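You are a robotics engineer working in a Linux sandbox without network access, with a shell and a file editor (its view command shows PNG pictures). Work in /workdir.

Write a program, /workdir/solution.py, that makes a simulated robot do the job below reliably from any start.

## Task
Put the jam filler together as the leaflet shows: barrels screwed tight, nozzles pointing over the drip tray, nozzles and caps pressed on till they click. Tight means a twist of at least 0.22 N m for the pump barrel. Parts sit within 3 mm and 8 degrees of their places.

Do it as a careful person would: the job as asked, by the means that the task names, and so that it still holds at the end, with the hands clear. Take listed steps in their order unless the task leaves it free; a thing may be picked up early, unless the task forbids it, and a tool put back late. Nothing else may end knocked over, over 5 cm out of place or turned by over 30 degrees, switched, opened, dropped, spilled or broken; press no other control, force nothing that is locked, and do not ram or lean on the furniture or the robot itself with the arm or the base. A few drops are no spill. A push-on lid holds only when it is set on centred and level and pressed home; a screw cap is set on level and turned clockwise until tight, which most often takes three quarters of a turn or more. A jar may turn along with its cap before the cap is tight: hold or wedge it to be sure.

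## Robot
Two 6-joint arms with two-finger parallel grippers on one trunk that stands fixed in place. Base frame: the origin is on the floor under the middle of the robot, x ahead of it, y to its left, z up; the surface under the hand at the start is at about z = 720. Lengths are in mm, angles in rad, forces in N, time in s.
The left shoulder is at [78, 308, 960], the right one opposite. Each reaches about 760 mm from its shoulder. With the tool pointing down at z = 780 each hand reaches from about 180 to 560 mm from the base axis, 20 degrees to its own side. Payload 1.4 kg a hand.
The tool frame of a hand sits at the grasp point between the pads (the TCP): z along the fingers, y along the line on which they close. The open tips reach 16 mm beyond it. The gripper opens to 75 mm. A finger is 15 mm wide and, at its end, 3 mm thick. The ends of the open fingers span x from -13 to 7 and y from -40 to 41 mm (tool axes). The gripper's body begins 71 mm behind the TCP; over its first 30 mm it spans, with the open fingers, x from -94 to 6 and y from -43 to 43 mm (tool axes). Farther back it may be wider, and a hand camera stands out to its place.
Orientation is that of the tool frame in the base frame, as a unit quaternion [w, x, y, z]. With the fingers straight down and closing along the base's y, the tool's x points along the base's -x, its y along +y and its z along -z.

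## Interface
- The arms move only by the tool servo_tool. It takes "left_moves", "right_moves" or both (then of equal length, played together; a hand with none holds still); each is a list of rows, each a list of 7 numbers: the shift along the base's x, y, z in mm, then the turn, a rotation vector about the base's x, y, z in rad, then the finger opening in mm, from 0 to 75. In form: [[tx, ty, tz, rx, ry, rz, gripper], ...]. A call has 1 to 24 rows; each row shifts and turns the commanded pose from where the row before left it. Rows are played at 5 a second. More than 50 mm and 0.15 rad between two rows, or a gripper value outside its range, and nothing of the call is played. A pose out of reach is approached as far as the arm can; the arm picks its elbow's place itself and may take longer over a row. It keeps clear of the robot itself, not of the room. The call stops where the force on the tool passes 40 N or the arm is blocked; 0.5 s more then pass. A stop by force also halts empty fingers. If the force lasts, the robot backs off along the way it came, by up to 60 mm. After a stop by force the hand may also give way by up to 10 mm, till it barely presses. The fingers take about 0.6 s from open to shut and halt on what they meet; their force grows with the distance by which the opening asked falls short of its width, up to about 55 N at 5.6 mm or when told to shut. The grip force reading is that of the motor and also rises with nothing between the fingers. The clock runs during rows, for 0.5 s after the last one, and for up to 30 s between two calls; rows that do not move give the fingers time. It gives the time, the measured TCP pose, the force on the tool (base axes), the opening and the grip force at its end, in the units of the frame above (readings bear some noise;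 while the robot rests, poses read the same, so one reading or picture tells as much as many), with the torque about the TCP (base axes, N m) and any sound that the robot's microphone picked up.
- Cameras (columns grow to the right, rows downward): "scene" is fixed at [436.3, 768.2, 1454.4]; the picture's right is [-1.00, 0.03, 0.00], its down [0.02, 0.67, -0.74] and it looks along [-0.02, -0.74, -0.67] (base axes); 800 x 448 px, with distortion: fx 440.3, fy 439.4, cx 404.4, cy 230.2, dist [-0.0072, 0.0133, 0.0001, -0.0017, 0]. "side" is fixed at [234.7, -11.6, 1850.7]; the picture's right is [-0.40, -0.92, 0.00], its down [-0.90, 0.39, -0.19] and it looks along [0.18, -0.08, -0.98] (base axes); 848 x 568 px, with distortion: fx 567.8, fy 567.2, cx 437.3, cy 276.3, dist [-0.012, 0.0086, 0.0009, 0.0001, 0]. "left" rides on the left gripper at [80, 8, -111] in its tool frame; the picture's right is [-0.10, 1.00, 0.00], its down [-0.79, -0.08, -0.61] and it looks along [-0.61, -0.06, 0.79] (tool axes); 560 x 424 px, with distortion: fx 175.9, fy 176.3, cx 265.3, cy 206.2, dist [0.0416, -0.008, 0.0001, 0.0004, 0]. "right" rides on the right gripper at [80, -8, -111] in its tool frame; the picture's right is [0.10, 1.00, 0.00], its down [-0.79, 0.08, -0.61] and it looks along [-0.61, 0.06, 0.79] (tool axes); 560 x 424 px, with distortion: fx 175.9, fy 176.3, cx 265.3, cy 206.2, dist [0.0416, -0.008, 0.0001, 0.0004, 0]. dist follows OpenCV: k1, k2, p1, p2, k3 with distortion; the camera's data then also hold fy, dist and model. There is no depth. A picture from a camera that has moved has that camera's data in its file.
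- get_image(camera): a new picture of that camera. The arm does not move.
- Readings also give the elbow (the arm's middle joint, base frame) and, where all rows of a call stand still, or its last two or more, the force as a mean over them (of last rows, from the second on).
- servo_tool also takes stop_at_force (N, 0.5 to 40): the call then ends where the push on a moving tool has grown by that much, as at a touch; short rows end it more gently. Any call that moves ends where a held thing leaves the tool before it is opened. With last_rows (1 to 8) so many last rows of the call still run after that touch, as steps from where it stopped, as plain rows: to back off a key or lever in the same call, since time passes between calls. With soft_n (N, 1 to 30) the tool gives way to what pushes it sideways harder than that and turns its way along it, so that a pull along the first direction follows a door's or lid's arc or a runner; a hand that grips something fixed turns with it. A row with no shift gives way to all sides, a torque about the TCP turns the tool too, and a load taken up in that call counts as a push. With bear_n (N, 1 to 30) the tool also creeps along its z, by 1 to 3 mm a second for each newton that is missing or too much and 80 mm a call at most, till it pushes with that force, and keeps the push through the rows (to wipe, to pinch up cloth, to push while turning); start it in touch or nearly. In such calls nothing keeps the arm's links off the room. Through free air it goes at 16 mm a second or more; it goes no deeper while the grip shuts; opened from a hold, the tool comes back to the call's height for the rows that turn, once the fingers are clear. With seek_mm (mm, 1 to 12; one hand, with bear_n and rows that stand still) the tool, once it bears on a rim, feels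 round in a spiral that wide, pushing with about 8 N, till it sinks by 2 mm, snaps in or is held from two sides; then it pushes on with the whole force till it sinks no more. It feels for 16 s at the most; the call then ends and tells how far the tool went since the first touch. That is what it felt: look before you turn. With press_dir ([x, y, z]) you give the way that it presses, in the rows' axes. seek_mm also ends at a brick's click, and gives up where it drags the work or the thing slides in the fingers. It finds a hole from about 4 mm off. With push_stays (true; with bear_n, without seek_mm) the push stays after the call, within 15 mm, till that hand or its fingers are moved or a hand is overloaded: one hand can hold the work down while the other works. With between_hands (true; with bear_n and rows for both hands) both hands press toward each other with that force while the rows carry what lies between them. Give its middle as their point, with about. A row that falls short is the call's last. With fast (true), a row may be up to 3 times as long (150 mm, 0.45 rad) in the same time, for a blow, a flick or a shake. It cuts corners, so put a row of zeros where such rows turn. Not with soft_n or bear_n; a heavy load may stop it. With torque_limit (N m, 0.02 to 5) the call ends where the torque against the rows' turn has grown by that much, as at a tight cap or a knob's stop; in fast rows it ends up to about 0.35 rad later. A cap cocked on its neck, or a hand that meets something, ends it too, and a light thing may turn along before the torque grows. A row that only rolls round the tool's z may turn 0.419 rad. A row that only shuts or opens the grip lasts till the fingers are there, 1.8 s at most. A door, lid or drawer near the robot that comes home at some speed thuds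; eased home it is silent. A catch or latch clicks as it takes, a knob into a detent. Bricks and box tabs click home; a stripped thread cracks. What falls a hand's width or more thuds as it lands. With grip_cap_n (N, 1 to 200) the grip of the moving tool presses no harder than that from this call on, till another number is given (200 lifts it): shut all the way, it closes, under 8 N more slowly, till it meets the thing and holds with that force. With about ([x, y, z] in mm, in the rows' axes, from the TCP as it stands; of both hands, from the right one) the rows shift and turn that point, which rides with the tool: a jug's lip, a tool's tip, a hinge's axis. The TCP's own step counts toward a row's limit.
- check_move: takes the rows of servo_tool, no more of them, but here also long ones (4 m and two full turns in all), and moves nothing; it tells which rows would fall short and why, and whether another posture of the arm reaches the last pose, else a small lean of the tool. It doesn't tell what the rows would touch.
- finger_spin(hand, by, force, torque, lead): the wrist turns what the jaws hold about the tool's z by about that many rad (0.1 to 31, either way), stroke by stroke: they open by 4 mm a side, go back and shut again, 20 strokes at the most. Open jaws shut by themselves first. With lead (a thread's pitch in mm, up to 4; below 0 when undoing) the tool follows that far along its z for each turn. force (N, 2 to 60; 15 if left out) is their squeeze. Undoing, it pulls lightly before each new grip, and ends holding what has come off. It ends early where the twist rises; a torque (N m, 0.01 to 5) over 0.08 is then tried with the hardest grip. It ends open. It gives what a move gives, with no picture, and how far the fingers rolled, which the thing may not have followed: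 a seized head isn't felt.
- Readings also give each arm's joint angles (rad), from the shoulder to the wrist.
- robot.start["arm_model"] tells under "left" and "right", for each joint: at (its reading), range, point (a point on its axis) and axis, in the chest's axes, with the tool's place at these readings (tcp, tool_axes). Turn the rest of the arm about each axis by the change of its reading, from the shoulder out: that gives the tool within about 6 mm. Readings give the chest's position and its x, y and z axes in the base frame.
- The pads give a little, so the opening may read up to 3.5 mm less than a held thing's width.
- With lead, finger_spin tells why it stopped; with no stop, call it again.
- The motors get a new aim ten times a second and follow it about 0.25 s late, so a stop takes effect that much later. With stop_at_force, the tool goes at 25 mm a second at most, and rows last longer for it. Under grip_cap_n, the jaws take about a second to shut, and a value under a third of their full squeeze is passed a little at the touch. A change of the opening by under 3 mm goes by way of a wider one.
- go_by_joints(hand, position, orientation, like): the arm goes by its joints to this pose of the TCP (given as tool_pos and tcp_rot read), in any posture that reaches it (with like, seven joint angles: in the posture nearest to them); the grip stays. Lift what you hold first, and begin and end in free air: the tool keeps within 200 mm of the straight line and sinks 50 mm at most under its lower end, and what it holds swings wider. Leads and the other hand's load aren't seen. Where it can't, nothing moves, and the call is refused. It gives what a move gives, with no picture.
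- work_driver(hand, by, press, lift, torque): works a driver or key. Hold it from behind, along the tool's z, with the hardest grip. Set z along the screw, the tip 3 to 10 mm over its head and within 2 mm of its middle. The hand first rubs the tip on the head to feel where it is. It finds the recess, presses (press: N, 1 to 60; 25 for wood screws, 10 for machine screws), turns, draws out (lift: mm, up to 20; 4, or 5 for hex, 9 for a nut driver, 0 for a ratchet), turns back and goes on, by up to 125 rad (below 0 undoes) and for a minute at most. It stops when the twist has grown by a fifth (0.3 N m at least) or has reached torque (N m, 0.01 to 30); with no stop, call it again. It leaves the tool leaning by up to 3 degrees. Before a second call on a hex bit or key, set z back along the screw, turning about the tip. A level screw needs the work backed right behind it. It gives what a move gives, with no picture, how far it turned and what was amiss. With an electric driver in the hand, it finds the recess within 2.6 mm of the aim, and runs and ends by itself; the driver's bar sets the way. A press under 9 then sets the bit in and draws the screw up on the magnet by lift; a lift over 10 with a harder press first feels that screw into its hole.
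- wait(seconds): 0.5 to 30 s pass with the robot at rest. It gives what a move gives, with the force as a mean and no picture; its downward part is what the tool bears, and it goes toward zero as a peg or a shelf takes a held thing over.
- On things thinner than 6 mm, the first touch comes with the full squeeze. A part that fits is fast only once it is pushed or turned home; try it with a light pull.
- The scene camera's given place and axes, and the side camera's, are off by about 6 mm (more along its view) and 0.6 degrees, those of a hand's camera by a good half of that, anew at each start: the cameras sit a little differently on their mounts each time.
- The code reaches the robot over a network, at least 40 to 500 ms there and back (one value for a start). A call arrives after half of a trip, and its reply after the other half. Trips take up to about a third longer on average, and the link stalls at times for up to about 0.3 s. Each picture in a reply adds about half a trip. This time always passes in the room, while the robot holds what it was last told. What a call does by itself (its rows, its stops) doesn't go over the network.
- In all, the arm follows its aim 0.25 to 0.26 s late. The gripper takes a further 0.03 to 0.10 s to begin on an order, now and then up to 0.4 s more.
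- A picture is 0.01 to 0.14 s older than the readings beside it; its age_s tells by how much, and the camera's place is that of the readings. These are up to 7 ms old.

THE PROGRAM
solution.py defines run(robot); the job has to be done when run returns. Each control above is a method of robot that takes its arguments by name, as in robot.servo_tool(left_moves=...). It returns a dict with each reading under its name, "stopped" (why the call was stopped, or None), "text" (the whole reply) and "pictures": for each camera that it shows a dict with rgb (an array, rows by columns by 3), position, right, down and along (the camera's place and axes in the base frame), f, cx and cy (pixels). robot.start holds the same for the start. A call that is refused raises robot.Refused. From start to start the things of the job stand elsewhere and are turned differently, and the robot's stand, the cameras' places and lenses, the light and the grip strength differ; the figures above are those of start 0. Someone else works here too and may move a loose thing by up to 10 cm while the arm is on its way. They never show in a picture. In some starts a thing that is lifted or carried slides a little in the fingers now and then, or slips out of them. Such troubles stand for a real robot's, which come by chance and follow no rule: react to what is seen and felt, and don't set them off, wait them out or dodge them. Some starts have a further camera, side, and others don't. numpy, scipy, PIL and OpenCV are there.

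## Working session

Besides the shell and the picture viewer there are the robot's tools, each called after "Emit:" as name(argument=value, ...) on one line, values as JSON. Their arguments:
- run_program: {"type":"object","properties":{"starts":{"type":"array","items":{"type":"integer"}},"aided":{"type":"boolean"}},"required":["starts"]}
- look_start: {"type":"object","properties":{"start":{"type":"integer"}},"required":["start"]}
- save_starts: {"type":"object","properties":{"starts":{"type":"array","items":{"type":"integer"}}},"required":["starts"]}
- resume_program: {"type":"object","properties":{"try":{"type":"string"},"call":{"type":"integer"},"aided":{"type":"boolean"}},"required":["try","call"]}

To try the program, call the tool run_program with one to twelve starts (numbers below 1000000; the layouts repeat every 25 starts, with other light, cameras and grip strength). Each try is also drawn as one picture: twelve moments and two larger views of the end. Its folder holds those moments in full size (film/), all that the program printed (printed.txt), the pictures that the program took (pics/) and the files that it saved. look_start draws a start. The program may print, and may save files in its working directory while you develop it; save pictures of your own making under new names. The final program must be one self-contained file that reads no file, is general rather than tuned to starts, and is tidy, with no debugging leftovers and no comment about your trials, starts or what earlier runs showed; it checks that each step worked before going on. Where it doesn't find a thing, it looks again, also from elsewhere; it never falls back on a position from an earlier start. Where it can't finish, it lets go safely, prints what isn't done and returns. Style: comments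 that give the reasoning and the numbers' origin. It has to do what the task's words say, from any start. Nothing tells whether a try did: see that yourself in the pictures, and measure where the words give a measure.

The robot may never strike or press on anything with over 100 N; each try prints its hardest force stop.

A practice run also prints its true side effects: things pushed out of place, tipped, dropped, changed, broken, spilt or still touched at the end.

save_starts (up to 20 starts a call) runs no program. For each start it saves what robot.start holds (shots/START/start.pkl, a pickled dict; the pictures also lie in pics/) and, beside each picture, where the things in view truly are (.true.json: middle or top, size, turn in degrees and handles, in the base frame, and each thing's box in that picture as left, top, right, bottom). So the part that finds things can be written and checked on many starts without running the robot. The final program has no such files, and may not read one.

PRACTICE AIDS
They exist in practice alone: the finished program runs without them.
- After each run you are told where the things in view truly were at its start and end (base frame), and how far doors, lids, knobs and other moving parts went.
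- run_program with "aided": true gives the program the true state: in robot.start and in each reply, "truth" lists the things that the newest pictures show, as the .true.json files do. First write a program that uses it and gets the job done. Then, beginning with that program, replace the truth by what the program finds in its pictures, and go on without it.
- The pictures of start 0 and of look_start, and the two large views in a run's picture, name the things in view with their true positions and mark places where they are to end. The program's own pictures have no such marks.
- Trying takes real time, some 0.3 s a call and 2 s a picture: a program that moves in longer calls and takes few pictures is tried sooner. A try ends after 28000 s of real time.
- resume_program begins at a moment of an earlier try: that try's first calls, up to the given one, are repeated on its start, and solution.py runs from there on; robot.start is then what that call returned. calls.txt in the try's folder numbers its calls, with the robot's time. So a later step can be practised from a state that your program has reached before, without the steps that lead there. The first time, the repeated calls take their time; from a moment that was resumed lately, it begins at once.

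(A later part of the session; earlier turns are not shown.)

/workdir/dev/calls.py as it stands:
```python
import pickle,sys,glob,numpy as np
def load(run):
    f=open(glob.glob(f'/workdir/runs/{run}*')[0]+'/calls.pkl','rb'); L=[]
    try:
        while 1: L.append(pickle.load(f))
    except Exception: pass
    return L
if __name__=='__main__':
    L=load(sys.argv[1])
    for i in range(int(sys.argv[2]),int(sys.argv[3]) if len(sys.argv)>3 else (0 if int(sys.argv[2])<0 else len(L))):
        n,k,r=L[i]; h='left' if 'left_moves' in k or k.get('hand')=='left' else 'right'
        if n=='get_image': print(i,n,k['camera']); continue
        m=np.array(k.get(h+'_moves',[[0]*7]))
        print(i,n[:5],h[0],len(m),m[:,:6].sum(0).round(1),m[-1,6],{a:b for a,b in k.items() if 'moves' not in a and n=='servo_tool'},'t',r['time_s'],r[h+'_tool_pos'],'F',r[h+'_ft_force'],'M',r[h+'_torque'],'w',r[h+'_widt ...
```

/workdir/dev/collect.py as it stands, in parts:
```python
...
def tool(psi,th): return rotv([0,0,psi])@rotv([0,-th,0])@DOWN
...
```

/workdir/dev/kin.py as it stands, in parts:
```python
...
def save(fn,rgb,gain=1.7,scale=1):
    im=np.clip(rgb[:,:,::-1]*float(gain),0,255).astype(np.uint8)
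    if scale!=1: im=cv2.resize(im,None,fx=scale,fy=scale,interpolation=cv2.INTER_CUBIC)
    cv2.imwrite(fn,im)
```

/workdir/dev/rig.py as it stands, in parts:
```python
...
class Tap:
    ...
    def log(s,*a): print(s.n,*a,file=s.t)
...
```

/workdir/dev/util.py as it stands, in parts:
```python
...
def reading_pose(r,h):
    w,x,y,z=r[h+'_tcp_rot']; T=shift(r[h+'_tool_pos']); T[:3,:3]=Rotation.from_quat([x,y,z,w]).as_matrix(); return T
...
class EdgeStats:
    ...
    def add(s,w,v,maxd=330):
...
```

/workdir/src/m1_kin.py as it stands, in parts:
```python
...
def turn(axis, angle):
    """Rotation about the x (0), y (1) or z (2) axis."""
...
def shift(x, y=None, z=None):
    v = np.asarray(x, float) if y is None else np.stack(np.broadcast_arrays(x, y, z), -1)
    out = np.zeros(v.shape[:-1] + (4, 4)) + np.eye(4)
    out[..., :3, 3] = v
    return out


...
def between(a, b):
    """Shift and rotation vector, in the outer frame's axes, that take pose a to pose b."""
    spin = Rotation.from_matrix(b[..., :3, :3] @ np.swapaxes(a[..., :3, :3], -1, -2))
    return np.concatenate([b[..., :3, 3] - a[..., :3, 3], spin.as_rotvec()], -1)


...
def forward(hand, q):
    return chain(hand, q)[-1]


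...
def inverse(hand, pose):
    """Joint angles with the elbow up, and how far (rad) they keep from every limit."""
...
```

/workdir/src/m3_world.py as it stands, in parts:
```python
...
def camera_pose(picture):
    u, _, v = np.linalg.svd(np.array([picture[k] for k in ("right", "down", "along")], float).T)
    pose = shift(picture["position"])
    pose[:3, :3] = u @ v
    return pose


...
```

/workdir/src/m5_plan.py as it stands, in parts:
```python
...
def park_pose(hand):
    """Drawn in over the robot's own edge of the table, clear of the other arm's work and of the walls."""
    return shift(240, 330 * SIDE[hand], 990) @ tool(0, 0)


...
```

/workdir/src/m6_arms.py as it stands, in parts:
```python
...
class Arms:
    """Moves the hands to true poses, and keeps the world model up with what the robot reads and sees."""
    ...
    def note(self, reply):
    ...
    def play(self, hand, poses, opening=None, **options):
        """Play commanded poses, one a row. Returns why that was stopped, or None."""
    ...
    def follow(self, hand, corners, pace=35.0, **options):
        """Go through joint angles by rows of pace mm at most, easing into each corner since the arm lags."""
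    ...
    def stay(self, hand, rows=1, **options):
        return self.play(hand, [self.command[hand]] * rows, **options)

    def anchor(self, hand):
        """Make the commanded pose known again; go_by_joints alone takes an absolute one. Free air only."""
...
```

```bash
cd /workdir/dev; cat > t17.py <<'E'
from util import *
import calls
L=calls.load(sys.argv[1]); h=sys.argv[4]
mount=inv(reading_pose(L[0][2],h))@camera_pose(L[0][2]['pictures'][h])
for i in range(int(sys.argv[2]),int(sys.argv[3])):
    n,k,r=L[i]
    if n=='get_image':
        if k['camera']!=h: continue
        T=camera_pose(r['pictures'][h])@inv(mount); print(i,'img',r.get('time_s'),T[:3,3],r['pictures'][h].get('age_s'), r.get(h+'_tool_pos'))
    else: print(i,n[:5],r['time_s'],np.array(r[h+'_tool_pos']),r[h+'_ft_force'],len(k.get(h+'_moves',[])))
print(L[int(sys.argv[2])][2]['text'][:1500])
E
python t17.py 020_start122 130 166 left
```

```text
130 servo 177.2 [566.3 106.  828.7] [1.5, -0.6, -0.4] 2
131 img None [567.1 106.2 827.4] 0.05 None
132 servo 178.6 [571.5 102.8 826.4] [-4.5, 1.7, -0.9] 1
133 servo 179.4 [567.3 103.8 821.3] [1.8, -0.7, 0.0] 1
134 servo 180.4 [568.7 101.8 824.7] [-3.6, 2.2, -0.4] 1
135 servo 181.3 [566.4 103.4 822.8] [4.7, -1.1, 0.0] 1
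136 servo 182.2 [566.4 104.1 822.2] [5.7, -1.8, -0.3] 1
137 servo 183.1 [565.9 104.2 823.3] [4.5, -2.3, -1.2] 1
138 servo 184.0 [571.  101.6 830.1] [-5.5, 2.3, -0.4] 1
139 servo 184.9 [563.8 105.4 822.3] [4.8, -1.8, 1.5] 1
140 img None [564.6 105.7 821.9] 0.029 None
141 servo 186.2 [570.4 102.8 827.3] [-5.5, 2.3, 0.0] 1
142 servo 187.1 [569.5 103.4 825.9] [2.4, -1.2, -0.6] 1
143 servo 187.9 [566.7 104.8 822.8] [3.7, -1.8, -0.6] 1
144 servo 188.8 [566.6 104.8 822.8] [3.3, -2.1, -0.2] 1
145 servo 189.7 [566.5 104.5 823. ] [2.4, -1.6, -0.1] 1
146 servo 190.6 [565.5 103.2 822.2] [5.3, -1.0, 1.3] 1
147 servo 191.4 [565.6 103.6 822.3] [0.1, -0.3, -0.1] 1
148 servo 192.3 [567.8 103.4 826.1] [-2.5, 0.1, 0.2] 1
149 servo 193.8 [565.3 104.3 820. ] [0.2, 0.4, 6.1] 4
150 servo 194.9 [565.1 103.9 819.5] [1.4, -0.7, 11.0] 2
151 servo 195.7 [566.8 103.2 821.2] [-3.2, 1.5, -0.4] 1
152 img None [567.1 104.  820.9] 0.03 None
153 servo 197.2 [568.6 102.8 831.2] [-5.1, 2.5, -0.4] 2
154 img None [568.5 103.6 831.7] 0.044 None
155 servo 198.5 [569.1 102.1 826.8] [-5.1, 2.0, 0.2] 1
156 servo 199.4 [570.1 102.  825.8] [-5.9, 2.5, 0.1] 1
157 servo 200.3 [566.5 103.5 821.8] [5.9, -2.0, 1.8] 1
158 servo 201.2 [570.7 101.7 827.4] [-3.2, 1.3, 0.4] 1
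159 servo 202.1 [569.9 102.8 825.9] [-4.5, 2.2, -0.1] 1
160 servo 203.0 [565.6 104.4 821.7] [4.3, -2.4, 2.8] 1
161 servo 203.8 [565.2 104.7 821.8] [4.8, -1.6, 1.8] 1
162 servo 204.7 [570.1 103.2 825.9] [-5.1, 2.0, -0.5] 1
163 img None [570.  103.5 825.2] 0.049 None
164 servo 206.2 [570.4 102.4 824. ] [0.4, 0.1, 0.7] 1
165 servo 207.1 [569.4 101.9 819.8] [6.0, -2.5, 1.1] 1
time_s: 177.2
left_tool_pos: [566.3, 106.0, 828.7]
left_tcp_rot: [0.155, 0.205, 0.966, -0.024]
left_ft_force: [1.5, -0.6, -0.4]
left_torque: [-0.02, 0.0, 0.02]
left_width: 12.0
left_grasp_force: 50.3
left_joint angles: [0.37, 1.119, 0.0, 0.71, 0.997, 1.573, -0.049]
left_elbow: [299.2, 206.2, 1074.2]
right_tool_pos: [251.6, -329.3, 993.1]
right_tcp_rot: [0.015, -0.016, 1.0, -0.013]
right_ft_force: [-0.1, 0.2, -0.5]
right_torque: [-0.04, 0.03, -0.01]
right_width: 29.6
right_grasp_force: 0.0
right_joint angles: [-0.103, -0.161, 0.0, 1.916, 1.353, 1.592, -0.134]
right_elbow: [37.2, -294.0, 1222.1]
left joints allow a turn about the tool's z of: [1.92, -2.094]
chest position: [-0.1, 0.1, 959.9]
chest axes: [[1.0, 0.0, 0.0], [0.0, 1.0, 0.0], [0.0, 0.0, 1.0]]
```

```bash
cd /workdir; cp solution.py dev/sol_dev.py; cat > solution.py <<'E'
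import sys; sys.path[:0]=['/workdir/src','/workdir/dev']
from rig import *
def run(robot):
    R=Tap(robot); A=Arms(R); h='left'
    def show(tag):
        r=A.reply; q=inverse(h,A.reading[h])[0]; qc=inverse(h,A.command[h])[0]
        R.log(tag,r['time_s'],(A.reading[h]-A.command[h])[:3,3],((q-qc)*1000)[1:4].round(0),r[h+'_ft_force'])
    def waits(tag,n=8):
        for _ in range(n): A.note(R.wait(seconds=0.5)); show(tag)
    A.follow('right',[inverse('right',park_pose('right'))[0]])
    for q3 in (0.65,0.85):
        q=np.array([0.37,0.55+q3/2*0.5,q3,2.05-q3,1.573,-0.05]); R.log('q3',q3,forward(h,q)[:3,3])
        A.follow(h,[q]); show('arrive'); waits('wait')
        for k in range(3):
            A.play(h,[shift(2*(-1)**k,0,0)@A.command[h]]); show('step'); waits(' w',5)
        for k in range(8): A.stay(h); show('still1')
        for k in range(3): A.stay(h,10); show('still10')
        for k in range(3):
            A.command[h]=shift(2*(-1)**k,0,0)@A.command[h]; A.adrift.add(h); A.anchor(h); show('joints'); waits(' w',4)
        for k in range(6):
            A.play(h,[shift(.25*i*(-1)**k,0,0)@A.command[h] for i in range(1,9)]); show('slow'); waits(' w',1)
E
```

```text
(no output)
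```

Emit:
run_program(starts=[122], aided=true)

```text
start 122: the program ran to its end; ended at 170 s after 131 calls; force stops 0; side effects: none; picture: runs/021_start122/film.png
truly, at the start (base frame, mm): drip tray middle [407.0, -192.0, 729.0], turned -101.0 degrees; pump valve middle [515.0, 332.0, 730.0], turned -92.0 degrees; seal ring middle [451.0, 359.0, 724.0], turned -74.0 degrees; piston middle [732.0, 210.0, 769.0], turned -175.0 degrees; pump valve middle [451.0, 432.0, 730.0], turned -35.0 degrees; seal ring middle [370.0, 258.0, 724.0], turned -127.0 degrees; piston middle [564.0, 256.0, 769.0], turned -67.0 degrees; push bar middle [376.0, 70.0, 732.0], turned 96.0 degrees; jam hopper middle [679.0, -160.0, 787.0], turned -95.0 degrees; follower plate middle [511.0, -313.0, 750.0], turned 74.0 degrees; hopper lid middle [612.0, 421.0, 736.0], turned 22.0 degrees; pump barrel middle [648.0, 262.0, 755.0], turned -55.0 degrees; piston cap middle [440.0, 246.0, 731.0], turned -81.0 degrees; filling nozzle middle [583.0, -97.0, 747.0], turned -95.0 degrees; pump barrel middle [745.0, 378.0, 755.0], turned -131.0 degrees; piston cap middle [385.0, -80.0, 731.0], turned -2.0 degrees
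truly, at the end (base frame, mm): drip tray middle [407.0, -192.0, 729.0], turned -101.0 degrees; pump valve middle [515.0, 332.0, 730.0], turned -92.0 degrees; seal ring middle [451.0, 359.0, 724.0], turned -74.0 degrees; piston middle [732.0, 210.0, 769.0], turned -175.0 degrees; pump valve middle [451.0, 432.0, 730.0], turned -35.0 degrees; seal ring middle [370.0, 258.0, 724.0], turned -127.0 degrees; piston middle [564.0, 256.0, 769.0], turned -67.0 degrees; push bar middle [376.0, 70.0, 732.0], turned 96.0 degrees; jam hopper middle [679.0, -160.0, 787.0], turned -95.0 degrees; follower plate middle [511.0, -313.0, 750.0], turned 74.0 degrees; hopper lid middle [612.0, 421.0, 736.0], turned 22.0 degrees; pump barrel middle [648.0, 262.0, 755.0], turned -55.0 degrees; piston cap middle [440.0, 246.0, 731.0], turned -81.0 degrees; filling nozzle middle [583.0, -97.0, 747.0], turned -95.0 degrees; pump barrel middle [745.0, 378.0, 755.0], turned -131.0 degrees; piston cap middle [385.0, -80.0, 731.0], turned -2.0 degrees
```

```bash
cd /workdir; cp dev/sol_dev.py solution.py; cat runs/021_start122/log.txt | cut -c1-100
```

```text
1 q3 0.65 [ 497.2  133.2 1029.6]
2 arrive 5.6 [ 0.6 -2.2  0.6] [-11.  19. -19.] [-4.6, 1.7, -2.2]
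3 wait 6.7 [ 0.5 -1.3  0.6] [ -9.  15. -14.] [0.8, 0.0, -0.3]
4 wait 7.9 [ 0.4 -1.3  0.4] [-11.  19. -16.] [-0.4, 0.0, 1.3]
5 wait 9.0 [ 0.4 -1.3  0.4] [-11.  19. -16.] [-0.6, 0.0, 0.7]
6 wait 10.2 [ 0.4 -1.3  0.3] [ -7.  12. -12.] [-0.9, -0.2, 0.9]
7 wait 11.3 [ 0.4 -1.3  0.2] [ -7.  13. -12.] [-0.9, 0.4, 0.9]
8 wait 12.5 [ 0.6 -0.9  0.2] [ -7.  13. -12.] [-1.9, 0.8, -1.8]
9 wait 13.7 [ 0.6 -0.9  0.2] [ -7.  13. -12.] [-1.8, 1.5, -1.5]
10 wait 14.8 [ 0.6 -0.8  0.2] [ -7.  13. -13.] [-2.4, 1.2, -1.3]
11 step 15.7 [ 1.5 -1.4  1.1] [-13.  22. -23.] [-3.6, 1.3, -1.9]
12  w 16.8 [ 0.6 -1.   0.8] [-13.  23. -20.] [-4.1, 2.1, -2.2]
13  w 18.0 [ 0.6 -1.   0.8] [-13.  23. -20.] [-3.0, 1.9, -1.2]
14  w 19.2 [ 0.6 -1.   0.8] [-13.  23. -20.] [-3.3, 1.5, -2.2]
15  w 20.3 [ 0.7 -1.   0.8] [-13.  21. -19.] [-3.6, 0.8, -1.3]
16  w 21.5 [ 0.7 -0.9  0.8] [-13.  22. -19.] [-3.4, 0.6, -1.0]
17 step 22.3 [-2.3  0.2 -3.8] [-3. 19. -2.] [4.8, -2.0, 2.1]
18  w 23.5 [-1.8  0.2 -3.7] [-3. 20. -4.] [3.0, -1.2, 0.5]
19  w 24.6 [-1.8  0.2 -3.6] [-3. 19. -4.] [3.4, -1.0, 1.8]
20  w 25.8 [-1.8  0.2 -3.5] [-3. 18. -3.] [3.7, -1.2, 0.6]
21  w 26.9 [-1.8  0.2 -3.4] [-2. 17. -2.] [2.7, -0.6, 0.2]
22  w 28.1 [-1.8  0.2 -3.4] [-7. 24. -8.] [2.5, -1.3, 0.5]
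23 step 29.0 [ 0.1 -1.   1.3] [-20.  32. -25.] [-4.1, 0.9, -2.0]
24  w 30.1 [-0.2 -0.9  1.3] [-18.  29. -21.] [-3.9, 1.7, -2.4]
25  w 31.3 [-0.2 -0.9  1.3] [-18.  29. -21.] [-2.9, 0.7, -1.8]
26  w 32.5 [-0.1 -0.9  1.3] [-17.  27. -20.] [-3.6, 1.6, -1.7]
27  w 33.6 [-0.1 -0.9  1.3] [-17.  27. -20.] [-2.9, 2.0, -1.6]
28  w 34.8 [-0.1 -0.9  1.2] [-18.  28. -21.] [-3.8, 1.8, -1.8]
29 still1 35.6 [-0.  -0.9  1.2] [-17.  27. -20.] [-2.6, 1.3, -1.1]
30 still1 36.5 [-0.  -0.9  1.2] [-17.  27. -20.] [-2.9, 1.4, -1.6]
31 still1 37.4 [-0.  -0.9  1.2] [-17.  27. -20.] [-2.6, 0.6, -1.8]
32 still1 38.2 [-0.  -0.9  1.2] [-17.  27. -20.] [-2.8, 0.3, -1.9]
33 still1 39.1 [-0.  -0.9  1.2] [-17.  27. -20.] [-2.7, 0.7, -1.7]
34 still1 40.0 [-0.  -0.9  1.2] [-17.  27. -20.] [-2.7, 2.0, -1.9]
35 still1 40.8 [-0.  -0.9  1.1] [-17.  28. -21.] [-2.1, 1.2, -0.4]
36 still1 41.7 [-0.  -1.   1.1] [-17.  28. -21.] [-1.7, 1.5, -1.3]
37 still10 44.4 [-0.  -1.   1.1] [-17.  28. -21.] [-1.9, 0.6, 0.1]
38 still10 47.0 [ 0.1 -0.9  1. ] [-17.  28. -22.] [-1.8, 1.6, -0.5]
39 still10 49.7 [ 0.1 -0.9  0.9] [-17.  29. -22.] [-1.2, 0.3, -0.2]
40 joints 50.6 [ 3.6 -2.1  2.8] [-10.  12. -26.] [-4.2, 1.0, -2.2]
41  w 51.8 [ 3.9 -2.1  2.7] [-14.  19. -32.] [-4.4, 1.2, -1.5]
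42  w 52.9 [ 4.  -2.1  2.8] [-13.  16. -31.] [-3.9, 0.3, -2.1]
43  w 54.1 [ 4.  -2.1  2.7] [-13.  18. -32.] [-4.2, 1.1, -2.1]
44  w 55.2 [ 4.1 -2.1  2.7] [-12.  16. -31.] [-3.3, 1.4, -1.0]
45 joints 56.1 [ 0.4 -0.3 -2.3] [ 3.  5. -4.] [3.9, -1.3, 3.1]
46  w 57.3 [ 0.2 -0.2 -2.4] [ 0. 10. -6.] [3.7, -1.3, 1.8]
47  w 58.5 [ 0.2 -0.2 -2.3] [ -3.  16. -10.] [3.8, -0.9, 2.3]
48  w 59.6 [ 0.1 -0.2 -2.3] [ -4.  17. -11.] [4.2, -0.7, 1.6]
49  w 60.8 [ 0.1 -0.2 -2.2] [ -4.  16. -10.] [3.1, -1.5, 1.7]
50 joints 61.6 [ 4.6 -1.9  2.3] [-10.  14. -31.] [-3.2, 1.6, -2.7]
51  w 62.8 [ 4.7 -1.9  2.3] [ -9.  12. -30.] [-3.7, 1.0, -2.7]
52  w 64.0 [ 4.8 -1.9  2.3] [ -8.  10. -29.] [-3.7, 1.5, -2.8]
53  w 65.1 [ 4.8 -1.9  2.3] [ -8.  10. -29.] [-3.2, 1.3, -1.9]
54  w 66.3 [ 4.9 -1.8  2.3] [ -7.   9. -29.] [-3.8, 1.5, -1.7]
55 slow 68.5 [ 7.  -3.1  2.9] [-19.  31. -53.] [-3.8, 0.9, -2.9]
56  w 69.7 [ 7.  -3.1  2.9] [-19.  31. -53.] [-3.6, 1.1, -2.4]
57 slow 72.0 [ 4.6 -2.2 -2.2] [  1.  12. -27.] [-0.5, -0.6, -1.2]
58  w 73.1 [ 4.6 -2.2 -2.1] [ -4.  20. -32.] [0.2, -1.5, -1.5]
59 slow 75.4 [ 6.5 -3.4  3.4] [-20.  31. -52.] [-4.3, 2.1, -2.7]
60  w 76.6 [ 6.5 -3.3  2.9] [-18.  29. -50.] [0.0, 0.6, 0.1]
61 slow 78.9 [ 5.  -2.6 -0.9] [  1.   7. -27.] [4.9, -1.5, 1.0]
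62  w 80.1 [ 5.  -2.7 -1. ] [  0.   8. -27.] [1.3, 0.0, -0.8]
63 slow 82.3 [10.3 -3.9  4.7] [ -4.  -0. -47.] [-5.7, 1.6, -2.7]
64  w 83.5 [10.4 -3.9  4.7] [ -3.  -2. -46.] [-4.0, 1.7, -2.8]
65 slow 85.8 [ 7.9 -2.8 -0.6] [  9.  -7. -28.] [4.5, -1.3, 1.6]
66  w 86.9 [ 7.9 -2.8 -0.6] [  9.  -7. -28.] [4.2, -0.3, 0.4]
66 q3 0.85 [513.8 126.8 959. ]
67 arrive 88.4 [-2.7  0.8 -2. ] [ 5. -2. 13.] [5.1, -2.0, 0.7]
68 wait 89.5 [-1.  -0.1 -2. ] [4. 1. 3.] [3.6, -0.5, 1.3]
69 wait 90.7 [-1.  -0.1 -2. ] [4. 1. 3.] [3.8, -1.6, 0.0]
70 wait 91.8 [-1.1 -0.1 -1.9] [3. 1. 3.] [4.4, -1.0, 0.8]
71 wait 93.0 [-1.1 -0.1 -1.9] [3. 1. 3.] [4.4, -0.4, 1.4]
72 wait 94.2 [-1.1 -0.1 -1.8] [3. 1. 4.] [3.0, -1.4, 0.9]
73 wait 95.3 [-1.1 -0.1 -1.8] [3. 1. 4.] [2.4, -1.4, 1.6]
74 wait 96.5 [-1.1 -0.2 -1.7] [ 4. -0.  4.] [3.4, -0.4, 1.0]
75 wait 97.6 [-1.2 -0.1 -1.7] [3. 1. 4.] [2.9, -1.3, 1.0]
76 step 98.5 [-1.1 -0.5  0.9] [-9. 13. -7.] [-3.3, 1.4, -2.0]
77  w 99.7 [ 0.  -1.2  2.5] [-8.  6. -6.] [-4.4, 1.3, -2.1]
78  w 100.8 [ 0.  -1.2  2.5] [-8.  6. -6.] [-3.3, 0.9, -2.2]
79  w 102.0 [ 0.1 -1.2  2.5] [-8.  4. -6.] [-4.3, 2.1, -1.0]
80  w 103.1 [ 0.1 -1.2  2.5] [-8.  4. -6.] [-3.0, 1.4, -0.8]
81  w 104.3 [ 0.1 -1.3  2.5] [-7.  4. -5.] [-3.2, 0.6, -0.8]
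82 step 105.2 [-1.5 -0.3 -2.2] [4. 1. 5.] [4.3, -1.1, 1.6]
83  w 106.3 [-1.3 -0.4 -2.1] [2. 3. 2.] [4.4, -2.3, 0.7]
84  w 107.5 [-1.3 -0.4 -2.1] [2. 3. 2.] [5.1, -1.5, 1.2]
85  w 108.6 [-1.3 -0.4 -2. ] [3. 3. 2.] [4.7, -1.8, 1.7]
86  w 109.8 [-1.3 -0.4 -2. ] [3. 3. 2.] [4.5, -1.5, 1.2]
87  w 110.9 [-1.4 -0.4 -1.9] [2. 3. 2.] [3.9, -1.4, 0.9]
88 step 111.8 [-0.4 -0.2  1.2] [-8. 11. -7.] [-3.3, 0.8, -1.6]
89  w 113.0 [-0.3 -0.2  1.2] [-8. 10. -7.] [-3.0, 1.0, -1.5]
90  w 114.1 [-0.3 -0.2  1.3] [-8.  9. -6.] [-3.2, 0.8, -1.2]
91  w 115.3 [-0.2 -0.3  1.3] [-10.  13. -10.] [-2.1, 0.8, -1.4]
92  w 116.4 [-0.2 -0.4  1.3] [-10.  13. -10.] [-1.8, 0.7, -1.1]
93  w 117.6 [-0.3 -0.6  1.2] [-10.  14. -11.] [-0.9, 0.6, 0.1]
94 still1 118.5 [-0.3 -0.6  1.2] [-7.  8. -6.] [-0.3, 1.2, -0.3]
95 still1 119.3 [-0.3 -0.6  1.2] [-7.  8. -6.] [-1.6, 0.4, -0.5]
96 still1 120.2 [-0.3 -0.6  1.2] [-7.  8. -6.] [-0.8, 0.3, -0.1]
97 still1 121.0 [-0.3 -0.6  1.2] [-7.  8. -6.] [-0.5, 1.7, 0.2]
98 still1 121.9 [-0.3 -0.6  1.1] [-7.  9. -7.] [-0.7, 0.2, 0.3]
99 still1 122.8 [-0.3 -0.6  1.1] [-7.  9. -7.] [0.0, 0.1, -0.6]
100 still1 123.7 [-0.3 -0.6  1.1] [-7.  9. -7.] [0.1, -0.3, -0.8]
101 still1 124.5 [-0.3 -0.6  1.1] [-7.  9. -7.] [-0.7, -0.4, 0.8]
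102 still10 127.2 [-0.3 -0.6  1. ] [-7.  9. -7.] [-0.7, 0.1, 0.4]
103 still10 129.9 [-0.3 -0.6  1. ] [-7.  9. -7.] [-0.2, 0.2, 0.1]
104 still10 132.5 [-0.3 -0.6  0.9] [-7. 10. -8.] [0.0, -0.3, 0.6]
105 joints 133.4 [ 0.8 -0.8  1.6] [-12.  17. -18.] [-4.2, 1.4, -1.6]
106  w 134.6 [ 0.7 -0.8  1.6] [-10.  12. -13.] [-4.0, 1.8, -2.0]
107  w 135.7 [ 0.8 -0.8  1.6] [ -9.  11. -13.] [-4.3, 1.3, -1.2]
108  w 136.9 [ 0.8 -0.8  1.6] [-13.  18. -18.] [-4.1, 1.5, -2.4]
109  w 138.0 [ 0.8 -0.8  1.6] [-13.  18. -18.] [-4.1, 1.7, -1.6]
110 joints 138.9 [-1.  -0.1 -3.2] [-1. 15. -8.] [5.4, -1.4, 0.9]
111  w 140.1 [-1.  -0.2 -3.1] [-1. 13. -7.] [2.6, -1.0, -0.8]
112  w 141.2 [-1.  -0.2 -3. ] [-1. 13. -7.] [3.3, -0.2, 0.3]
113  w 142.4 [-1.  -0.2 -2.9] [-1. 12. -6.] [2.8, -0.8, 0.4]
114  w 143.5 [-1.  -0.2 -2.9] [-1. 12. -6.] [2.2, -1.7, 0.0]
115 joints 144.4 [ 1.4 -0.6  1.8] [-13.  18. -20.] [-3.4, 2.4, -2.5]
116  w 145.6 [ 1.  -0.5  1.6] [ -8.  10. -12.] [-5.3, 1.6, -1.7]
117  w 146.8 [ 1.1 -0.5  1.6] [ -8.   9. -12.] [-3.9, 1.6, -0.5]
118  w 147.9 [ 1.1 -0.5  1.6] [-11.  15. -17.] [-4.2, 1.8, -1.8]
119  w 149.1 [ 1.1 -0.5  1.6] [-11.  15. -17.] [-3.4, 2.1, -0.7]
120 slow 151.3 [ 0.  -1.4  2.4] [-12.  13. -12.] [-4.5, 1.9, -2.7]
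121  w 152.5 [ 0.1 -1.4  2.4] [-11.  12. -12.] [-3.5, 2.1, -1.8]
122 slow 154.8 [-2.2  0.4 -2.5] [-3. 14. -2.] [5.2, -2.2, 1.2]
123  w 155.9 [-2.2  0.4 -2.5] [-3. 14. -2.] [4.0, -2.1, 1.9]
124 slow 158.2 [ 0.4 -0.9  1.9] [-8.  7. -8.] [-4.2, 1.7, -1.8]
125  w 159.3 [ 0.5 -0.9  1.9] [-7.  6. -8.] [-3.7, 1.6, -1.5]
126 slow 161.6 [-1.3 -0.2 -2.6] [4. 2. 3.] [5.0, -1.3, 1.7]
127  w 162.8 [-1.3 -0.1 -2.6] [4. 2. 3.] [4.3, -1.4, 0.7]
128 slow 165.2 [-0.6 -1.5  1.1] [-7.  9. -7.] [-3.9, 1.2, -1.4]
129  w 166.3 [-0.5 -1.5  1.1] [-6.  8. -6.] [-2.9, 0.9, -1.1]
130 slow 168.6 [-0.6 -0.6 -2. ] [ 7. -6.  6.] [-0.1, -0.3, -0.2]
131  w 169.7 [-0.6 -0.6 -1.8] [ 4. -1.  2.] [0.2, 0.4, -0.1]
```

```bash
cd /workdir; cat > solution.py <<'E'
import sys; sys.path[:0]=['/workdir/src','/workdir/dev']
from rig import *
def run(robot):
    R=Tap(robot); A=Arms(R); h='left'; rng=np.random.default_rng(1); out=[]
    A.follow('right',[inverse('right',park_pose('right'))[0]])
    for q3,tilt in ((0.65,.3),(0.9,.5),(1.2,.2)):
        P=[shift(x,100,930)@tool(-.2,tilt) for x in range(300,700,2)]; Q=inverse(h,np.array(P)); i=np.argmin(np.abs(Q[0][:,2]-q3)+(Q[1]<0))
        T=P[i]; A.follow(h,[Q[0][i]])
        for var in 'abcd':
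            for k in range(7):
                G=shift(*rng.uniform(-1.2,1.2,2),0)@T
                if var=='a': way=[shift(0,0,z)@G for z in (6,3,0)]
                if var=='b': way=[shift(0,0,z)@G for z in (6,6,4,2,0)]
                if var=='c': way=[shift(0,z/3,z)@G@turn(0,z*.001) for z in (6,6,3,0)]
                if var=='d': way=[shift(0,0,z)@G for z in (12,8,4,0)]
                A.play(h,way); e=between(A.command[h],A.reading[h]); r0=A.reading[h]
                A.note(R.wait(seconds=.5)); e1=between(A.command[h],A.reading[h])
                if k>3:
                    A.play(h,[shift(0,0,-z)@G for z in (3,6)]); e2=between(A.command[h],A.reading[h])
                    A.play(h,[shift(0,0,6)@G,G])
                else: e2=e*np.nan
                out.append((q3,'abcd'.index(var),k,*e,*e1,*e2))
    np.save('out.npy',np.array(out))
E
```

```text
(no output)
```

Emit:
run_program(starts=[122,116,112,114], aided=true)

```text
start 122: the program ran to its end; ended at 308 s after 244 calls; force stops 0; side effects: none; picture: runs/022_start122/film.png
truly, at the start (base frame, mm): drip tray middle [407.0, -192.0, 729.0], turned -101.0 degrees; pump valve middle [515.0, 332.0, 730.0], turned -92.0 degrees; seal ring middle [451.0, 359.0, 724.0], turned -74.0 degrees; piston middle [732.0, 210.0, 769.0], turned -175.0 degrees; pump valve middle [451.0, 432.0, 730.0], turned -35.0 degrees; seal ring middle [370.0, 258.0, 724.0], turned -127.0 degrees; piston middle [564.0, 256.0, 769.0], turned -67.0 degrees; push bar middle [376.0, 70.0, 732.0], turned 96.0 degrees; jam hopper middle [679.0, -160.0, 787.0], turned -95.0 degrees; follower plate middle [511.0, -313.0, 750.0], turned 74.0 degrees; hopper lid middle [612.0, 421.0, 736.0], turned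 22.0 degrees; pump barrel middle [648.0, 262.0, 755.0], turned -55.0 degrees; piston cap middle [440.0, 246.0, 731.0], turned -81.0 degrees; filling nozzle middle [583.0, -97.0, 747.0], turned -95.0 degrees; pump barrel middle [745.0, 378.0, 755.0], turned -131.0 degrees; piston cap middle [385.0, -80.0, 731.0], turned -2.0 degrees
truly, at the end (base frame, mm): drip tray middle [407.0, -192.0, 729.0], turned -101.0 degrees; pump valve middle [515.0, 332.0, 730.0], turned -92.0 degrees; seal ring middle [451.0, 359.0, 724.0], turned -74.0 degrees; piston middle [732.0, 210.0, 769.0], turned -175.0 degrees; pump valve middle [451.0, 432.0, 730.0], turned -35.0 degrees; seal ring middle [370.0, 258.0, 724.0], turned -127.0 degrees; piston middle [564.0, 256.0, 769.0], turned -67.0 degrees; push bar middle [376.0, 70.0, 732.0], turned 96.0 degrees; jam hopper middle [679.0, -160.0, 787.0], turned -95.0 degrees; follower plate middle [511.0, -313.0, 750.0], turned 74.0 degrees; hopper lid middle [612.0, 421.0, 736.0], turned 22.0 degrees; pump barrel middle [648.0, 262.0, 755.0], turned -55.0 degrees; piston cap middle [440.0, 246.0, 731.0], turned -81.0 degrees; filling nozzle middle [583.0, -97.0, 747.0], turned -95.0 degrees; pump barrel middle [745.0, 378.0, 755.0], turned -131.0 degrees; piston cap middle [385.0, -80.0, 731.0], turned -2.0 degrees

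start 116: the program ran to its end; ended at 325 s after 244 calls; force stops 0; side effects: none; picture: runs/022_start116/film.png
truly, at the start (base frame, mm): drip tray middle [320.0, -268.0, 729.0], turned 118.0 degrees; pump valve middle [313.0, 363.0, 730.0], turned 146.0 degrees; seal ring middle [492.0, 236.0, 724.0], turned 121.0 degrees; piston middle [510.0, 313.0, 769.0], turned -106.0 degrees; pump valve middle [273.0, 240.0, 730.0], turned -102.0 degrees; seal ring middle [389.0, 287.0, 724.0], turned -98.0 degrees; piston middle [324.0, 297.0, 769.0], turned -34.0 degrees; push bar middle [284.0, 49.0, 732.0], turned -82.0 degrees; jam hopper middle [600.0, -165.0, 787.0], turned -84.0 degrees; follower plate middle [353.0, -136.0, 750.0], turned 36.0 degrees; hopper lid middle [410.0, 393.0, 736.0], turned -90.0 degrees; pump barrel middle [415.0, 489.0, 755.0], turned 56.0 degrees; piston cap middle [353.0, 214.0, 731.0], turned -69.0 degrees; filling nozzle middle [493.0, -122.0, 747.0], turned -84.0 degrees; pump barrel middle [619.0, 285.0, 755.0], turned 122.0 degrees; piston cap middle [407.0, -342.0, 731.0], turned 12.0 degrees
truly, at the end (base frame, mm): drip tray middle [320.0, -268.0, 729.0], turned 118.0 degrees; pump valve middle [313.0, 363.0, 730.0], turned 146.0 degrees; seal ring middle [492.0, 236.0, 724.0], turned 121.0 degrees; piston middle [510.0, 313.0, 769.0], turned -106.0 degrees; pump valve middle [273.0, 240.0, 730.0], turned -102.0 degrees; seal ring middle [389.0, 287.0, 724.0], turned -98.0 degrees; piston middle [324.0, 297.0, 769.0], turned -34.0 degrees; push bar middle [284.0, 49.0, 732.0], turned -82.0 degrees; jam hopper middle [600.0, -165.0, 787.0], turned -84.0 degrees; follower plate middle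 [353.0, -136.0, 750.0], turned 36.0 degrees; hopper lid middle [410.0, 393.0, 736.0], turned -90.0 degrees; pump barrel middle [415.0, 489.0, 755.0], turned 56.0 degrees; piston cap middle [353.0, 214.0, 731.0], turned -69.0 degrees; filling nozzle middle [493.0, -122.0, 747.0], turned -84.0 degrees; pump barrel middle [619.0, 285.0, 755.0], turned 122.0 degrees; piston cap middle [407.0, -342.0, 731.0], turned 12.0 degrees

start 112: the program ran to its end; ended at 305 s after 244 calls; force stops 0; side effects: none; picture: runs/022_start112/film.png
truly, at the start (base frame, mm): drip tray middle [359.0, -162.0, 729.0], turned -94.0 degrees; pump valve middle [598.0, 349.0, 730.0], turned -34.0 degrees; seal ring middle [420.0, 286.0, 724.0], turned -79.0 degrees; piston middle [671.0, 200.0, 769.0], turned 83.0 degrees; pump valve middle [684.0, 254.0, 730.0], turned -56.0 degrees; seal ring middle [637.0, 421.0, 724.0], turned 50.0 degrees; piston middle [687.0, 46.0, 769.0], turned 163.0 degrees; push bar middle [337.0, 135.0, 732.0], turned -78.0 degrees; jam hopper middle [651.0, -134.0, 787.0], turned -87.0 degrees; follower plate middle [453.0, -110.0, 750.0], turned -88.0 degrees; hopper lid middle [456.0, 509.0, 736.0], turned -137.0 degrees; pump barrel middle [550.0, 280.0, 755.0], turned 175.0 degrees; piston cap middle [350.0, 295.0, 731.0], turned 59.0 degrees; filling nozzle middle [547.0, -83.0, 747.0], turned -87.0 degrees; pump barrel middle [458.0, 386.0, 755.0], turned 110.0 degrees; piston cap middle [430.0, -204.0, 731.0], turned -35.0 degrees
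truly, at the end (base frame, mm): drip tray middle [359.0, -162.0, 729.0], turned -94.0 degrees; pump valve middle [598.0, 349.0, 730.0], turned -34.0 degrees; seal ring middle [420.0, 286.0, 724.0], turned -79.0 degrees; piston middle [671.0, 200.0, 769.0], turned 83.0 degrees; pump valve middle [684.0, 254.0, 730.0], turned -56.0 degrees; seal ring middle [637.0, 421.0, 724.0], turned 50.0 degrees; piston middle [687.0, 46.0, 769.0], turned 163.0 degrees; push bar middle [337.0, 135.0, 732.0], turned -78.0 degrees; jam hopper middle [651.0, -134.0, 787.0], turned -87.0 degrees; follower plate middle [453.0, -110.0, 750.0], turned -88.0 degrees; hopper lid middle [456.0, 509.0, 736.0], turned -137.0 degrees; pump barrel middle [550.0, 280.0, 755.0], turned 175.0 degrees; piston cap middle [350.0, 295.0, 731.0], turned 59.0 degrees; filling nozzle middle [547.0, -83.0, 747.0], turned -87.0 degrees; pump barrel middle [458.0, 386.0, 755.0], turned 110.0 degrees; piston cap middle [430.0, -204.0, 731.0], turned -35.0 degrees

start 114: the program ran to its end; ended at 383 s after 244 calls; force stops 0; side effects: none; picture: runs/022_start114/film.png
truly, at the start (base frame, mm): drip tray middle [449.0, -236.0, 729.0], turned -15.0 degrees; pump valve middle [458.0, 354.0, 730.0], turned -165.0 degrees; seal ring middle [310.0, 482.0, 724.0], turned 24.0 degrees; piston middle [635.0, 133.0, 769.0], turned -94.0 degrees; pump valve middle [296.0, 240.0, 730.0], turned -79.0 degrees; seal ring middle [402.0, 362.0, 724.0], turned -96.0 degrees; piston middle [637.0, 260.0, 769.0], turned -62.0 degrees; push bar middle [298.0, 121.0, 732.0], turned -77.0 degrees; jam hopper middle [601.0, -81.0, 787.0], turned -83.0 degrees; follower plate middle [371.0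, -77.0, 750.0], turned -85.0 degrees; hopper lid middle [550.0, 604.0, 736.0], turned 176.0 degrees; pump barrel middle [349.0, 295.0, 755.0], turned 179.0 degrees; piston cap middle [457.0, 494.0, 731.0], turned -14.0 degrees; filling nozzle middle [493.0, -39.0, 747.0], turned -83.0 degrees; pump barrel middle [587.0, 452.0, 755.0], turned 136.0 degrees; piston cap middle [357.0, 6.0, 731.0], turned -171.0 degrees
truly, at the end (base frame, mm): drip tray middle [449.0, -236.0, 729.0], turned -15.0 degrees; pump valve middle [458.0, 354.0, 730.0], turned -165.0 degrees; seal ring middle [310.0, 482.0, 724.0], turned 24.0 degrees; piston middle [635.0, 133.0, 769.0], turned -94.0 degrees; pump valve middle [296.0, 240.0, 730.0], turned -79.0 degrees; seal ring middle [402.0, 362.0, 724.0], turned -96.0 degrees; piston middle [637.0, 260.0, 769.0], turned -62.0 degrees; push bar middle [298.0, 121.0, 732.0], turned -77.0 degrees; jam hopper middle [601.0, -81.0, 787.0], turned -83.0 degrees; follower plate middle [371.0, -77.0, 750.0], turned -85.0 degrees; hopper lid middle [550.0, 604.0, 736.0], turned 176.0 degrees; pump barrel middle [349.0, 295.0, 755.0], turned 179.0 degrees; piston cap middle [457.0, 494.0, 731.0], turned -14.0 degrees; filling nozzle middle [493.0, -39.0, 747.0], turned -83.0 degrees; pump barrel middle [587.0, 452.0, 755.0], turned 136.0 degrees; piston cap middle [357.0, 6.0, 731.0], turned -171.0 degrees
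```

```bash
cd /workdir; cp dev/sol_dev.py solution.py; python - <<'E'
import numpy as np,glob
np.set_printoptions(precision=1,suppress=True,linewidth=170)
for d in sorted(glob.glob('runs/022*')):
    O=np.load(d+'/out.npy'); print(d)
    for q3 in (0.65,.9,1.2):
        for v in range(4):
            o=O[(O[:,0]==q3)&(O[:,1]==v)][1:]
            e,e1,e2=o[:,3:6],o[:,9:12],o[:,15:18]
            print(' ',q3,'abcd'[v],'mean',e.mean(0),'sd',e.std(0),'succ',np.abs(np.diff(e,axis=0)).max(0),'wait',np.abs(e1-e).mean(0),'sd1',e1.std(0),'down',np.nanmean(e2-e,0),np.nanstd(e2-e,0))
E
```

```text
runs/022_start112
  0.65 a mean [-2.8 -0.7 -1.6] sd [0.9 0.6 2.1] succ [2.5 1.5 5.8] wait [0.6 0.2 0.2] sd1 [0.5 0.5 2. ] down [ 0.4 -0.  -0.5] [0.5 0.3 0.5]
  0.65 b mean [-2.8 -0.6 -0.1] sd [0.6 0.2 1.5] succ [1.6 0.7 4.4] wait [0.3 0.2 0.4] sd1 [0.5 0.2 1.5] down [-0.4  0.3 -2. ] [0.5 0.2 1.9]
  0.65 c mean [-1.8  0.5 -0.4] sd [0.6 0.3 1.2] succ [1.7 0.7 2.4] wait [0.5 0.4 0.6] sd1 [0.5 0.2 1.5] down [-0.3 -0.3 -0.6] [1.  0.1 0.3]
  0.65 d mean [-3.3  1.  -2.9] sd [0.5 0.2 0.6] succ [1.3 0.5 1.9] wait [0.9 0.3 0.2] sd1 [0.4 0.4 0.5] down [ 0.2 -0.3 -0.2] [0.8 0.2 0.2]
  0.9 a mean [-2.1 -0.9 -0.7] sd [0.5 0.5 1.5] succ [1.5 1.  3.8] wait [0.1 0.1 0.1] sd1 [0.6 0.4 1.5] down [-1.6  0.4 -0.9] [0.7 0.3 0.5]
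  0.9 b mean [-1.8 -0.7  1.4] sd [0.8 0.5 1.5] succ [1.9 0.9 3.2] wait [0.3 0.2 0.4] sd1 [0.6 0.5 1.4] down [-0.6  0.3 -0.9] [1.2 0.1 1.8]
  0.9 c mean [-1.2 -0.4 -0.8] sd [1.  0.3 1.6] succ [2.4 0.8 3.8] wait [0.4 0.2 0.5] sd1 [0.7 0.2 1.7] down [-3.   1.  -2.8] [0.6 0.3 0.4]
  0.9 d mean [-2.3  0.2  0.1] sd [0.5 0.4 1.2] succ [1.4 0.7 3.4] wait [0.4 0.3 0.3] sd1 [0.3 0.3 0.9] down [-0.3 -0.2 -1.2] [0.3 0.3 0.1]
  1.2 a mean [0.3 2.1 0.2] sd [1.  0.5 1.5] succ [2.2 1.5 3.5] wait [0.2 0.1 0.1] sd1 [0.8 0.4 1.5] down [-0.8  0.3  0.2] [0.9 0.4 0.5]
  1.2 b mean [-0.5  2.4  0.4] sd [0.4 0.6 0.7] succ [1.1 0.6 1.3] wait [0.1 0.1 0. ] sd1 [0.3 0.5 0.7] down [-0.1  0.4  0.5] [0.8 0.5 0.5]
  1.2 c mean [-1.4  2.   0.4] sd [0.8 0.4 1.3] succ [1.6 0.5 2.6] wait [0.2 0.2 0.2] sd1 [0.6 0.4 1.1] down [-0.2  0.   0.7] [0.7 0.4 0.6]
  1.2 d mean [-1.4  1.7  1.1] sd [0.4 0.3 0.9] succ [1.  0.7 2.4] wait [0.6 0.3 0.2] sd1 [0.3 0.3 0.8] down [ 0. -0.  0.] [0.2 0.3 0.5]
runs/022_start114
  0.65 a mean [-1.7 -0.7  1. ] sd [0.7 0.6 1.1] succ [2.2 1.7 2.1] wait [0.1 0.1 0.2] sd1 [0.7 0.6 1. ] down [-1.4  0.8  1.1] [1.1 0.8 0.8]
  0.65 b mean [-1.8 -0.4  0.4] sd [0.6 0.3 1. ] succ [1.1 0.4 2.6] wait [0.1 0.1 0.2] sd1 [0.6 0.3 0.9] down [-2.2  0.5  0.1] [0.4 0.1 0.4]
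  0.65 c mean [-0.9  0.3  1.2] sd [0.3 0.4 0.5] succ [0.6 1.  1.1] wait [0.1 0.1 0.2] sd1 [0.3 0.3 0.6] down [-1.7  0.5  0.5] [0.7 0.2 0.6]
  0.65 d mean [-3.4  1.5 -0.4] sd [0.7 0.2 0.8] succ [1.5 0.5 1.8] wait [0.5 0.3 0.3] sd1 [0.4 0.1 0.7] down [ 0.3 -0.2  1.8] [1.1 0.4 1. ]
  0.9 a mean [-1.1 -0.5 -0.9] sd [0.6 0.5 1.3] succ [1.2 1.2 3.9] wait [0.1 0.1 0.1] sd1 [0.6 0.4 1.3] down [-2.   0.5  0.3] [0.5 0.5 0.8]
  0.9 b mean [-1.4 -0.4  0.6] sd [0.6 0.2 0.9] succ [1.9 0.6 2.6] wait [0.1 0.1 0.2] sd1 [0.6 0.2 0.9] down [-1.1  0.6  0.2] [0.5 0.3 0.3]
  0.9 c mean [-1.1  0.5 -0.3] sd [0.5 0.6 0.7] succ [0.9 1.4 2.1] wait [0.2 0.  0.2] sd1 [0.5 0.6 0.7] down [-1.6  0.6  0.3] [0.6 0.4 0.7]
  0.9 d mean [-2.5  0.7  0.8] sd [0.3 0.3 1. ] succ [0.7 0.8 2.6] wait [0.6 0.2 0.1] sd1 [0.3 0.2 0.9] down [ 0.2 -0.1  0.2] [0.1 0.3 0.4]
  1.2 a mean [-0.   1.6  0.4] sd [0.7 0.4 0.9] succ [1.4 0.6 2.2] wait [0.3 0.1 0.4] sd1 [0.5 0.3 0.6] down [-0.7  0.3  0.7] [0.9 0.5 0.7]
  1.2 b mean [-0.6  1.7  0.7] sd [0.3 0.5 0.6] succ [0.5 0.5 1.3] wait [0.  0.  0.1] sd1 [0.2 0.5 0.6] down [-1.   0.7 -0.4] [0.4 0.2 0.7]
  1.2 c mean [-0.5  1.7  1.3] sd [0.4 0.3 1. ] succ [1.1 0.7 2.7] wait [0.2 0.1 0.2] sd1 [0.3 0.2 0.9] down [-1.   0.3  0.3] [0.6 0.3 0.7]
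  1.2 d mean [-1.7  1.8  0.9] sd [0.6 0.2 1. ] succ [1.6 0.4 2.9] wait [0.5 0.2 0.2] sd1 [0.6 0.2 0.9] down [ 0.1 -0.1  0.1] [0.9 0.3 0.8]
runs/022_start116
  0.65 a mean [-2.4  0.2 -2.8] sd [0.4 0.3 0.8] succ [1.  0.6 2. ] wait [1.  0.4 0.3] sd1 [0.4 0.3 0.7] down [ 0.2 -0.  -0.2] [1.4 0.8 0.6]
  0.65 b mean [-2.2  0.3 -2.4] sd [0.4 0.3 0.5] succ [1.2 0.8 1.3] wait [0.6 0.3 0.2] sd1 [0.4 0.2 0.6] down [-0.2  0.2 -1.1] [0.6 0.8 0.5]
  0.65 c mean [-1.8  1.1 -1.9] sd [0.7 0.6 2. ] succ [1.7 1.1 5.6] wait [0.5 0.3 0.1] sd1 [0.5 0.6 1.9] down [-0.4  0.2 -2.8] [0.5 0.7 2.7]
  0.65 d mean [-1.8  1.8 -3.5] sd [0.5 0.4 0.6] succ [1.2 1.1 1.2] wait [0.9 0.4 0.3] sd1 [0.2 0.3 0.7] down [-0.1 -0.3  0.4] [0.5 0.3 0.8]
  0.9 a mean [-1.  -0.3 -0.4] sd [1.2 0.7 2.1] succ [3.  1.7 4.3] wait [0.4 0.1 0.4] sd1 [1.  0.6 2. ] down [-0.7  0.4 -1.7] [1.4 0.8 1.2]
  0.9 b mean [-1.7 -0.4 -0.6] sd [0.5 0.5 1.8] succ [1.  1.6 3.1] wait [0.2 0.1 0.1] sd1 [0.5 0.5 1.7] down [-0.7  0.5 -2.9] [0.5 0.6 1.2]
  0.9 c mean [-1.1 -0.5 -0.6] sd [1.2 0.8 2.8] succ [3.1 2.  7.4] wait [0.2 0.2 0.5] sd1 [1.  0.7 2.7] down [-0.7  0.5 -1.1] [0.8 0.2 1.4]
  0.9 d mean [-2.2  0.6 -3. ] sd [0.6 0.3 0.9] succ [1.3 0.9 2.1] wait [0.7 0.4 0.5] sd1 [0.4 0.2 0.7] down [ 0.7 -0.2  0.5] [0.2 0.5 1.6]
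  1.2 a mean [0.  2.1 0.1] sd [0.6 0.4 0.5] succ [1.5 1.1 1.3] wait [0.3 0.2 0.1] sd1 [0.5 0.3 0.5] down [ 0.1 -0.4  0.5] [0.9 0.3 0.9]
  1.2 b mean [-0.2  1.9  0.2] sd [0.5 0.1 0.9] succ [1.  0.4 1.9] wait [0.4 0.2 0.2] sd1 [0.5 0.2 0.6] down [0.2 0.  0.1] [0.7 0.1 1.5]
  1.2 c mean [-0.4  1.8  1.2] sd [0.6 0.5 1.1] succ [1.8 1.8 3. ] wait [0.6 0.5 0.2] sd1 [0.5 0.6 1. ] down [-0.5 -0.7  0.1] [0.5 0.9 0.3]
  1.2 d mean [-0.1  1.   0.4] sd [0.6 0.5 1.2] succ [1.4 1.2 1.7] wait [0.6 0.2 0.2] sd1 [0.5 0.5 1.3] down [-0.1  0.2 -0.5] [0.8 0.5 0.9]
runs/022_start122
  0.65 a mean [-3.3  0.6 -2.7] sd [0.3 0.4 0.5] succ [0.9 0.8 1.4] wait [0.9 0.2 0.1] sd1 [0.3 0.4 0.5] down [0.8 0.1 0.1] [0.2 0.4 0.8]
  0.65 b mean [-3.4  0.3 -2.5] sd [0.4 0.3 0.7] succ [0.8 0.7 1.6] wait [0.6 0.4 0.4] sd1 [0.4 0.3 0.5] down [-0.  -0.  -0.1] [0.3 0.2 0.6]
  0.65 c mean [-2.6  1.2 -2.6] sd [1.  0.9 1.4] succ [1.7 1.7 3.8] wait [0.6 0.3 0.5] sd1 [0.9 1.  1.8] down [ 0.  -0.2 -0.6] [0.4 0.4 0.1]
  0.65 d mean [-2.9  0.9 -2.8] sd [0.9 0.6 0.5] succ [2.3 0.8 1. ] wait [0.9 0.3 0.5] sd1 [0.7 0.5 0.5] down [-0.4  0.5 -0.3] [0.7 0.5 0.4]
  0.9 a mean [-2.2 -0.4 -0.8] sd [1.1 0.2 2.8] succ [3.6 0.6 6.2] wait [0.3 0.1 0.2] sd1 [0.9 0.2 2.6] down [-1.4  0.3 -3. ] [1.  0.4 2. ]
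  0.9 b mean [-2.7 -0.4 -0.5] sd [0.5 0.5 1.3] succ [1.6 1.3 3. ] wait [0.2 0.1 0. ] sd1 [0.5 0.5 1.2] down [ 0.1 -0.4 -0.7] [0.5 0.5 1.5]
  0.9 c mean [-2.3  0.8 -1.9] sd [0.6 0.3 1.6] succ [1.2 0.9 3.7] wait [0.3 0.1 0.1] sd1 [0.4 0.3 1.5] down [ 0.3  0.4 -0.4] [0.2 0.9 0.7]
  0.9 d mean [-2.6  0.2 -1.6] sd [0.6 0.4 1.8] succ [1.6 1.2 5.1] wait [0.5 0.3 0.3] sd1 [0.5 0.4 1.7] down [-0.2 -0.3 -1.1] [1.  0.4 2.6]
  1.2 a mean [-0.4  2.3 -0. ] sd [0.5 0.3 1.2] succ [1.5 0.9 3.6] wait [0.1 0.1 0.1] sd1 [0.4 0.2 1.2] down [-0.6  0.4 -0.3] [0.9 0.2 1.2]
  1.2 b mean [-0.2  1.7  0.8] sd [0.4 0.4 1.4] succ [1.1 0.6 3.4] wait [0.3 0.1 0.1] sd1 [0.4 0.3 1.4] down [ 0.3 -0.4  1.3] [0.3 0.5 0.4]
  1.2 c mean [-0.4  2.4  0.4] sd [0.7 0.6 1.1] succ [1.8 1.6 2.9] wait [0.2 0.2 0.1] sd1 [0.8 0.4 1. ] down [-0.2  0.1  0.5] [0.8 0.7 1.3]
  1.2 d mean [-0.8  1.9  0.8] sd [0.5 0.3 0.9] succ [1.2 0.8 2.1] wait [0.5 0.3 0.5] sd1 [0.5 0.3 1. ] down [-0.3  0.  -0.9] [0.4 0.1 0.4]
```

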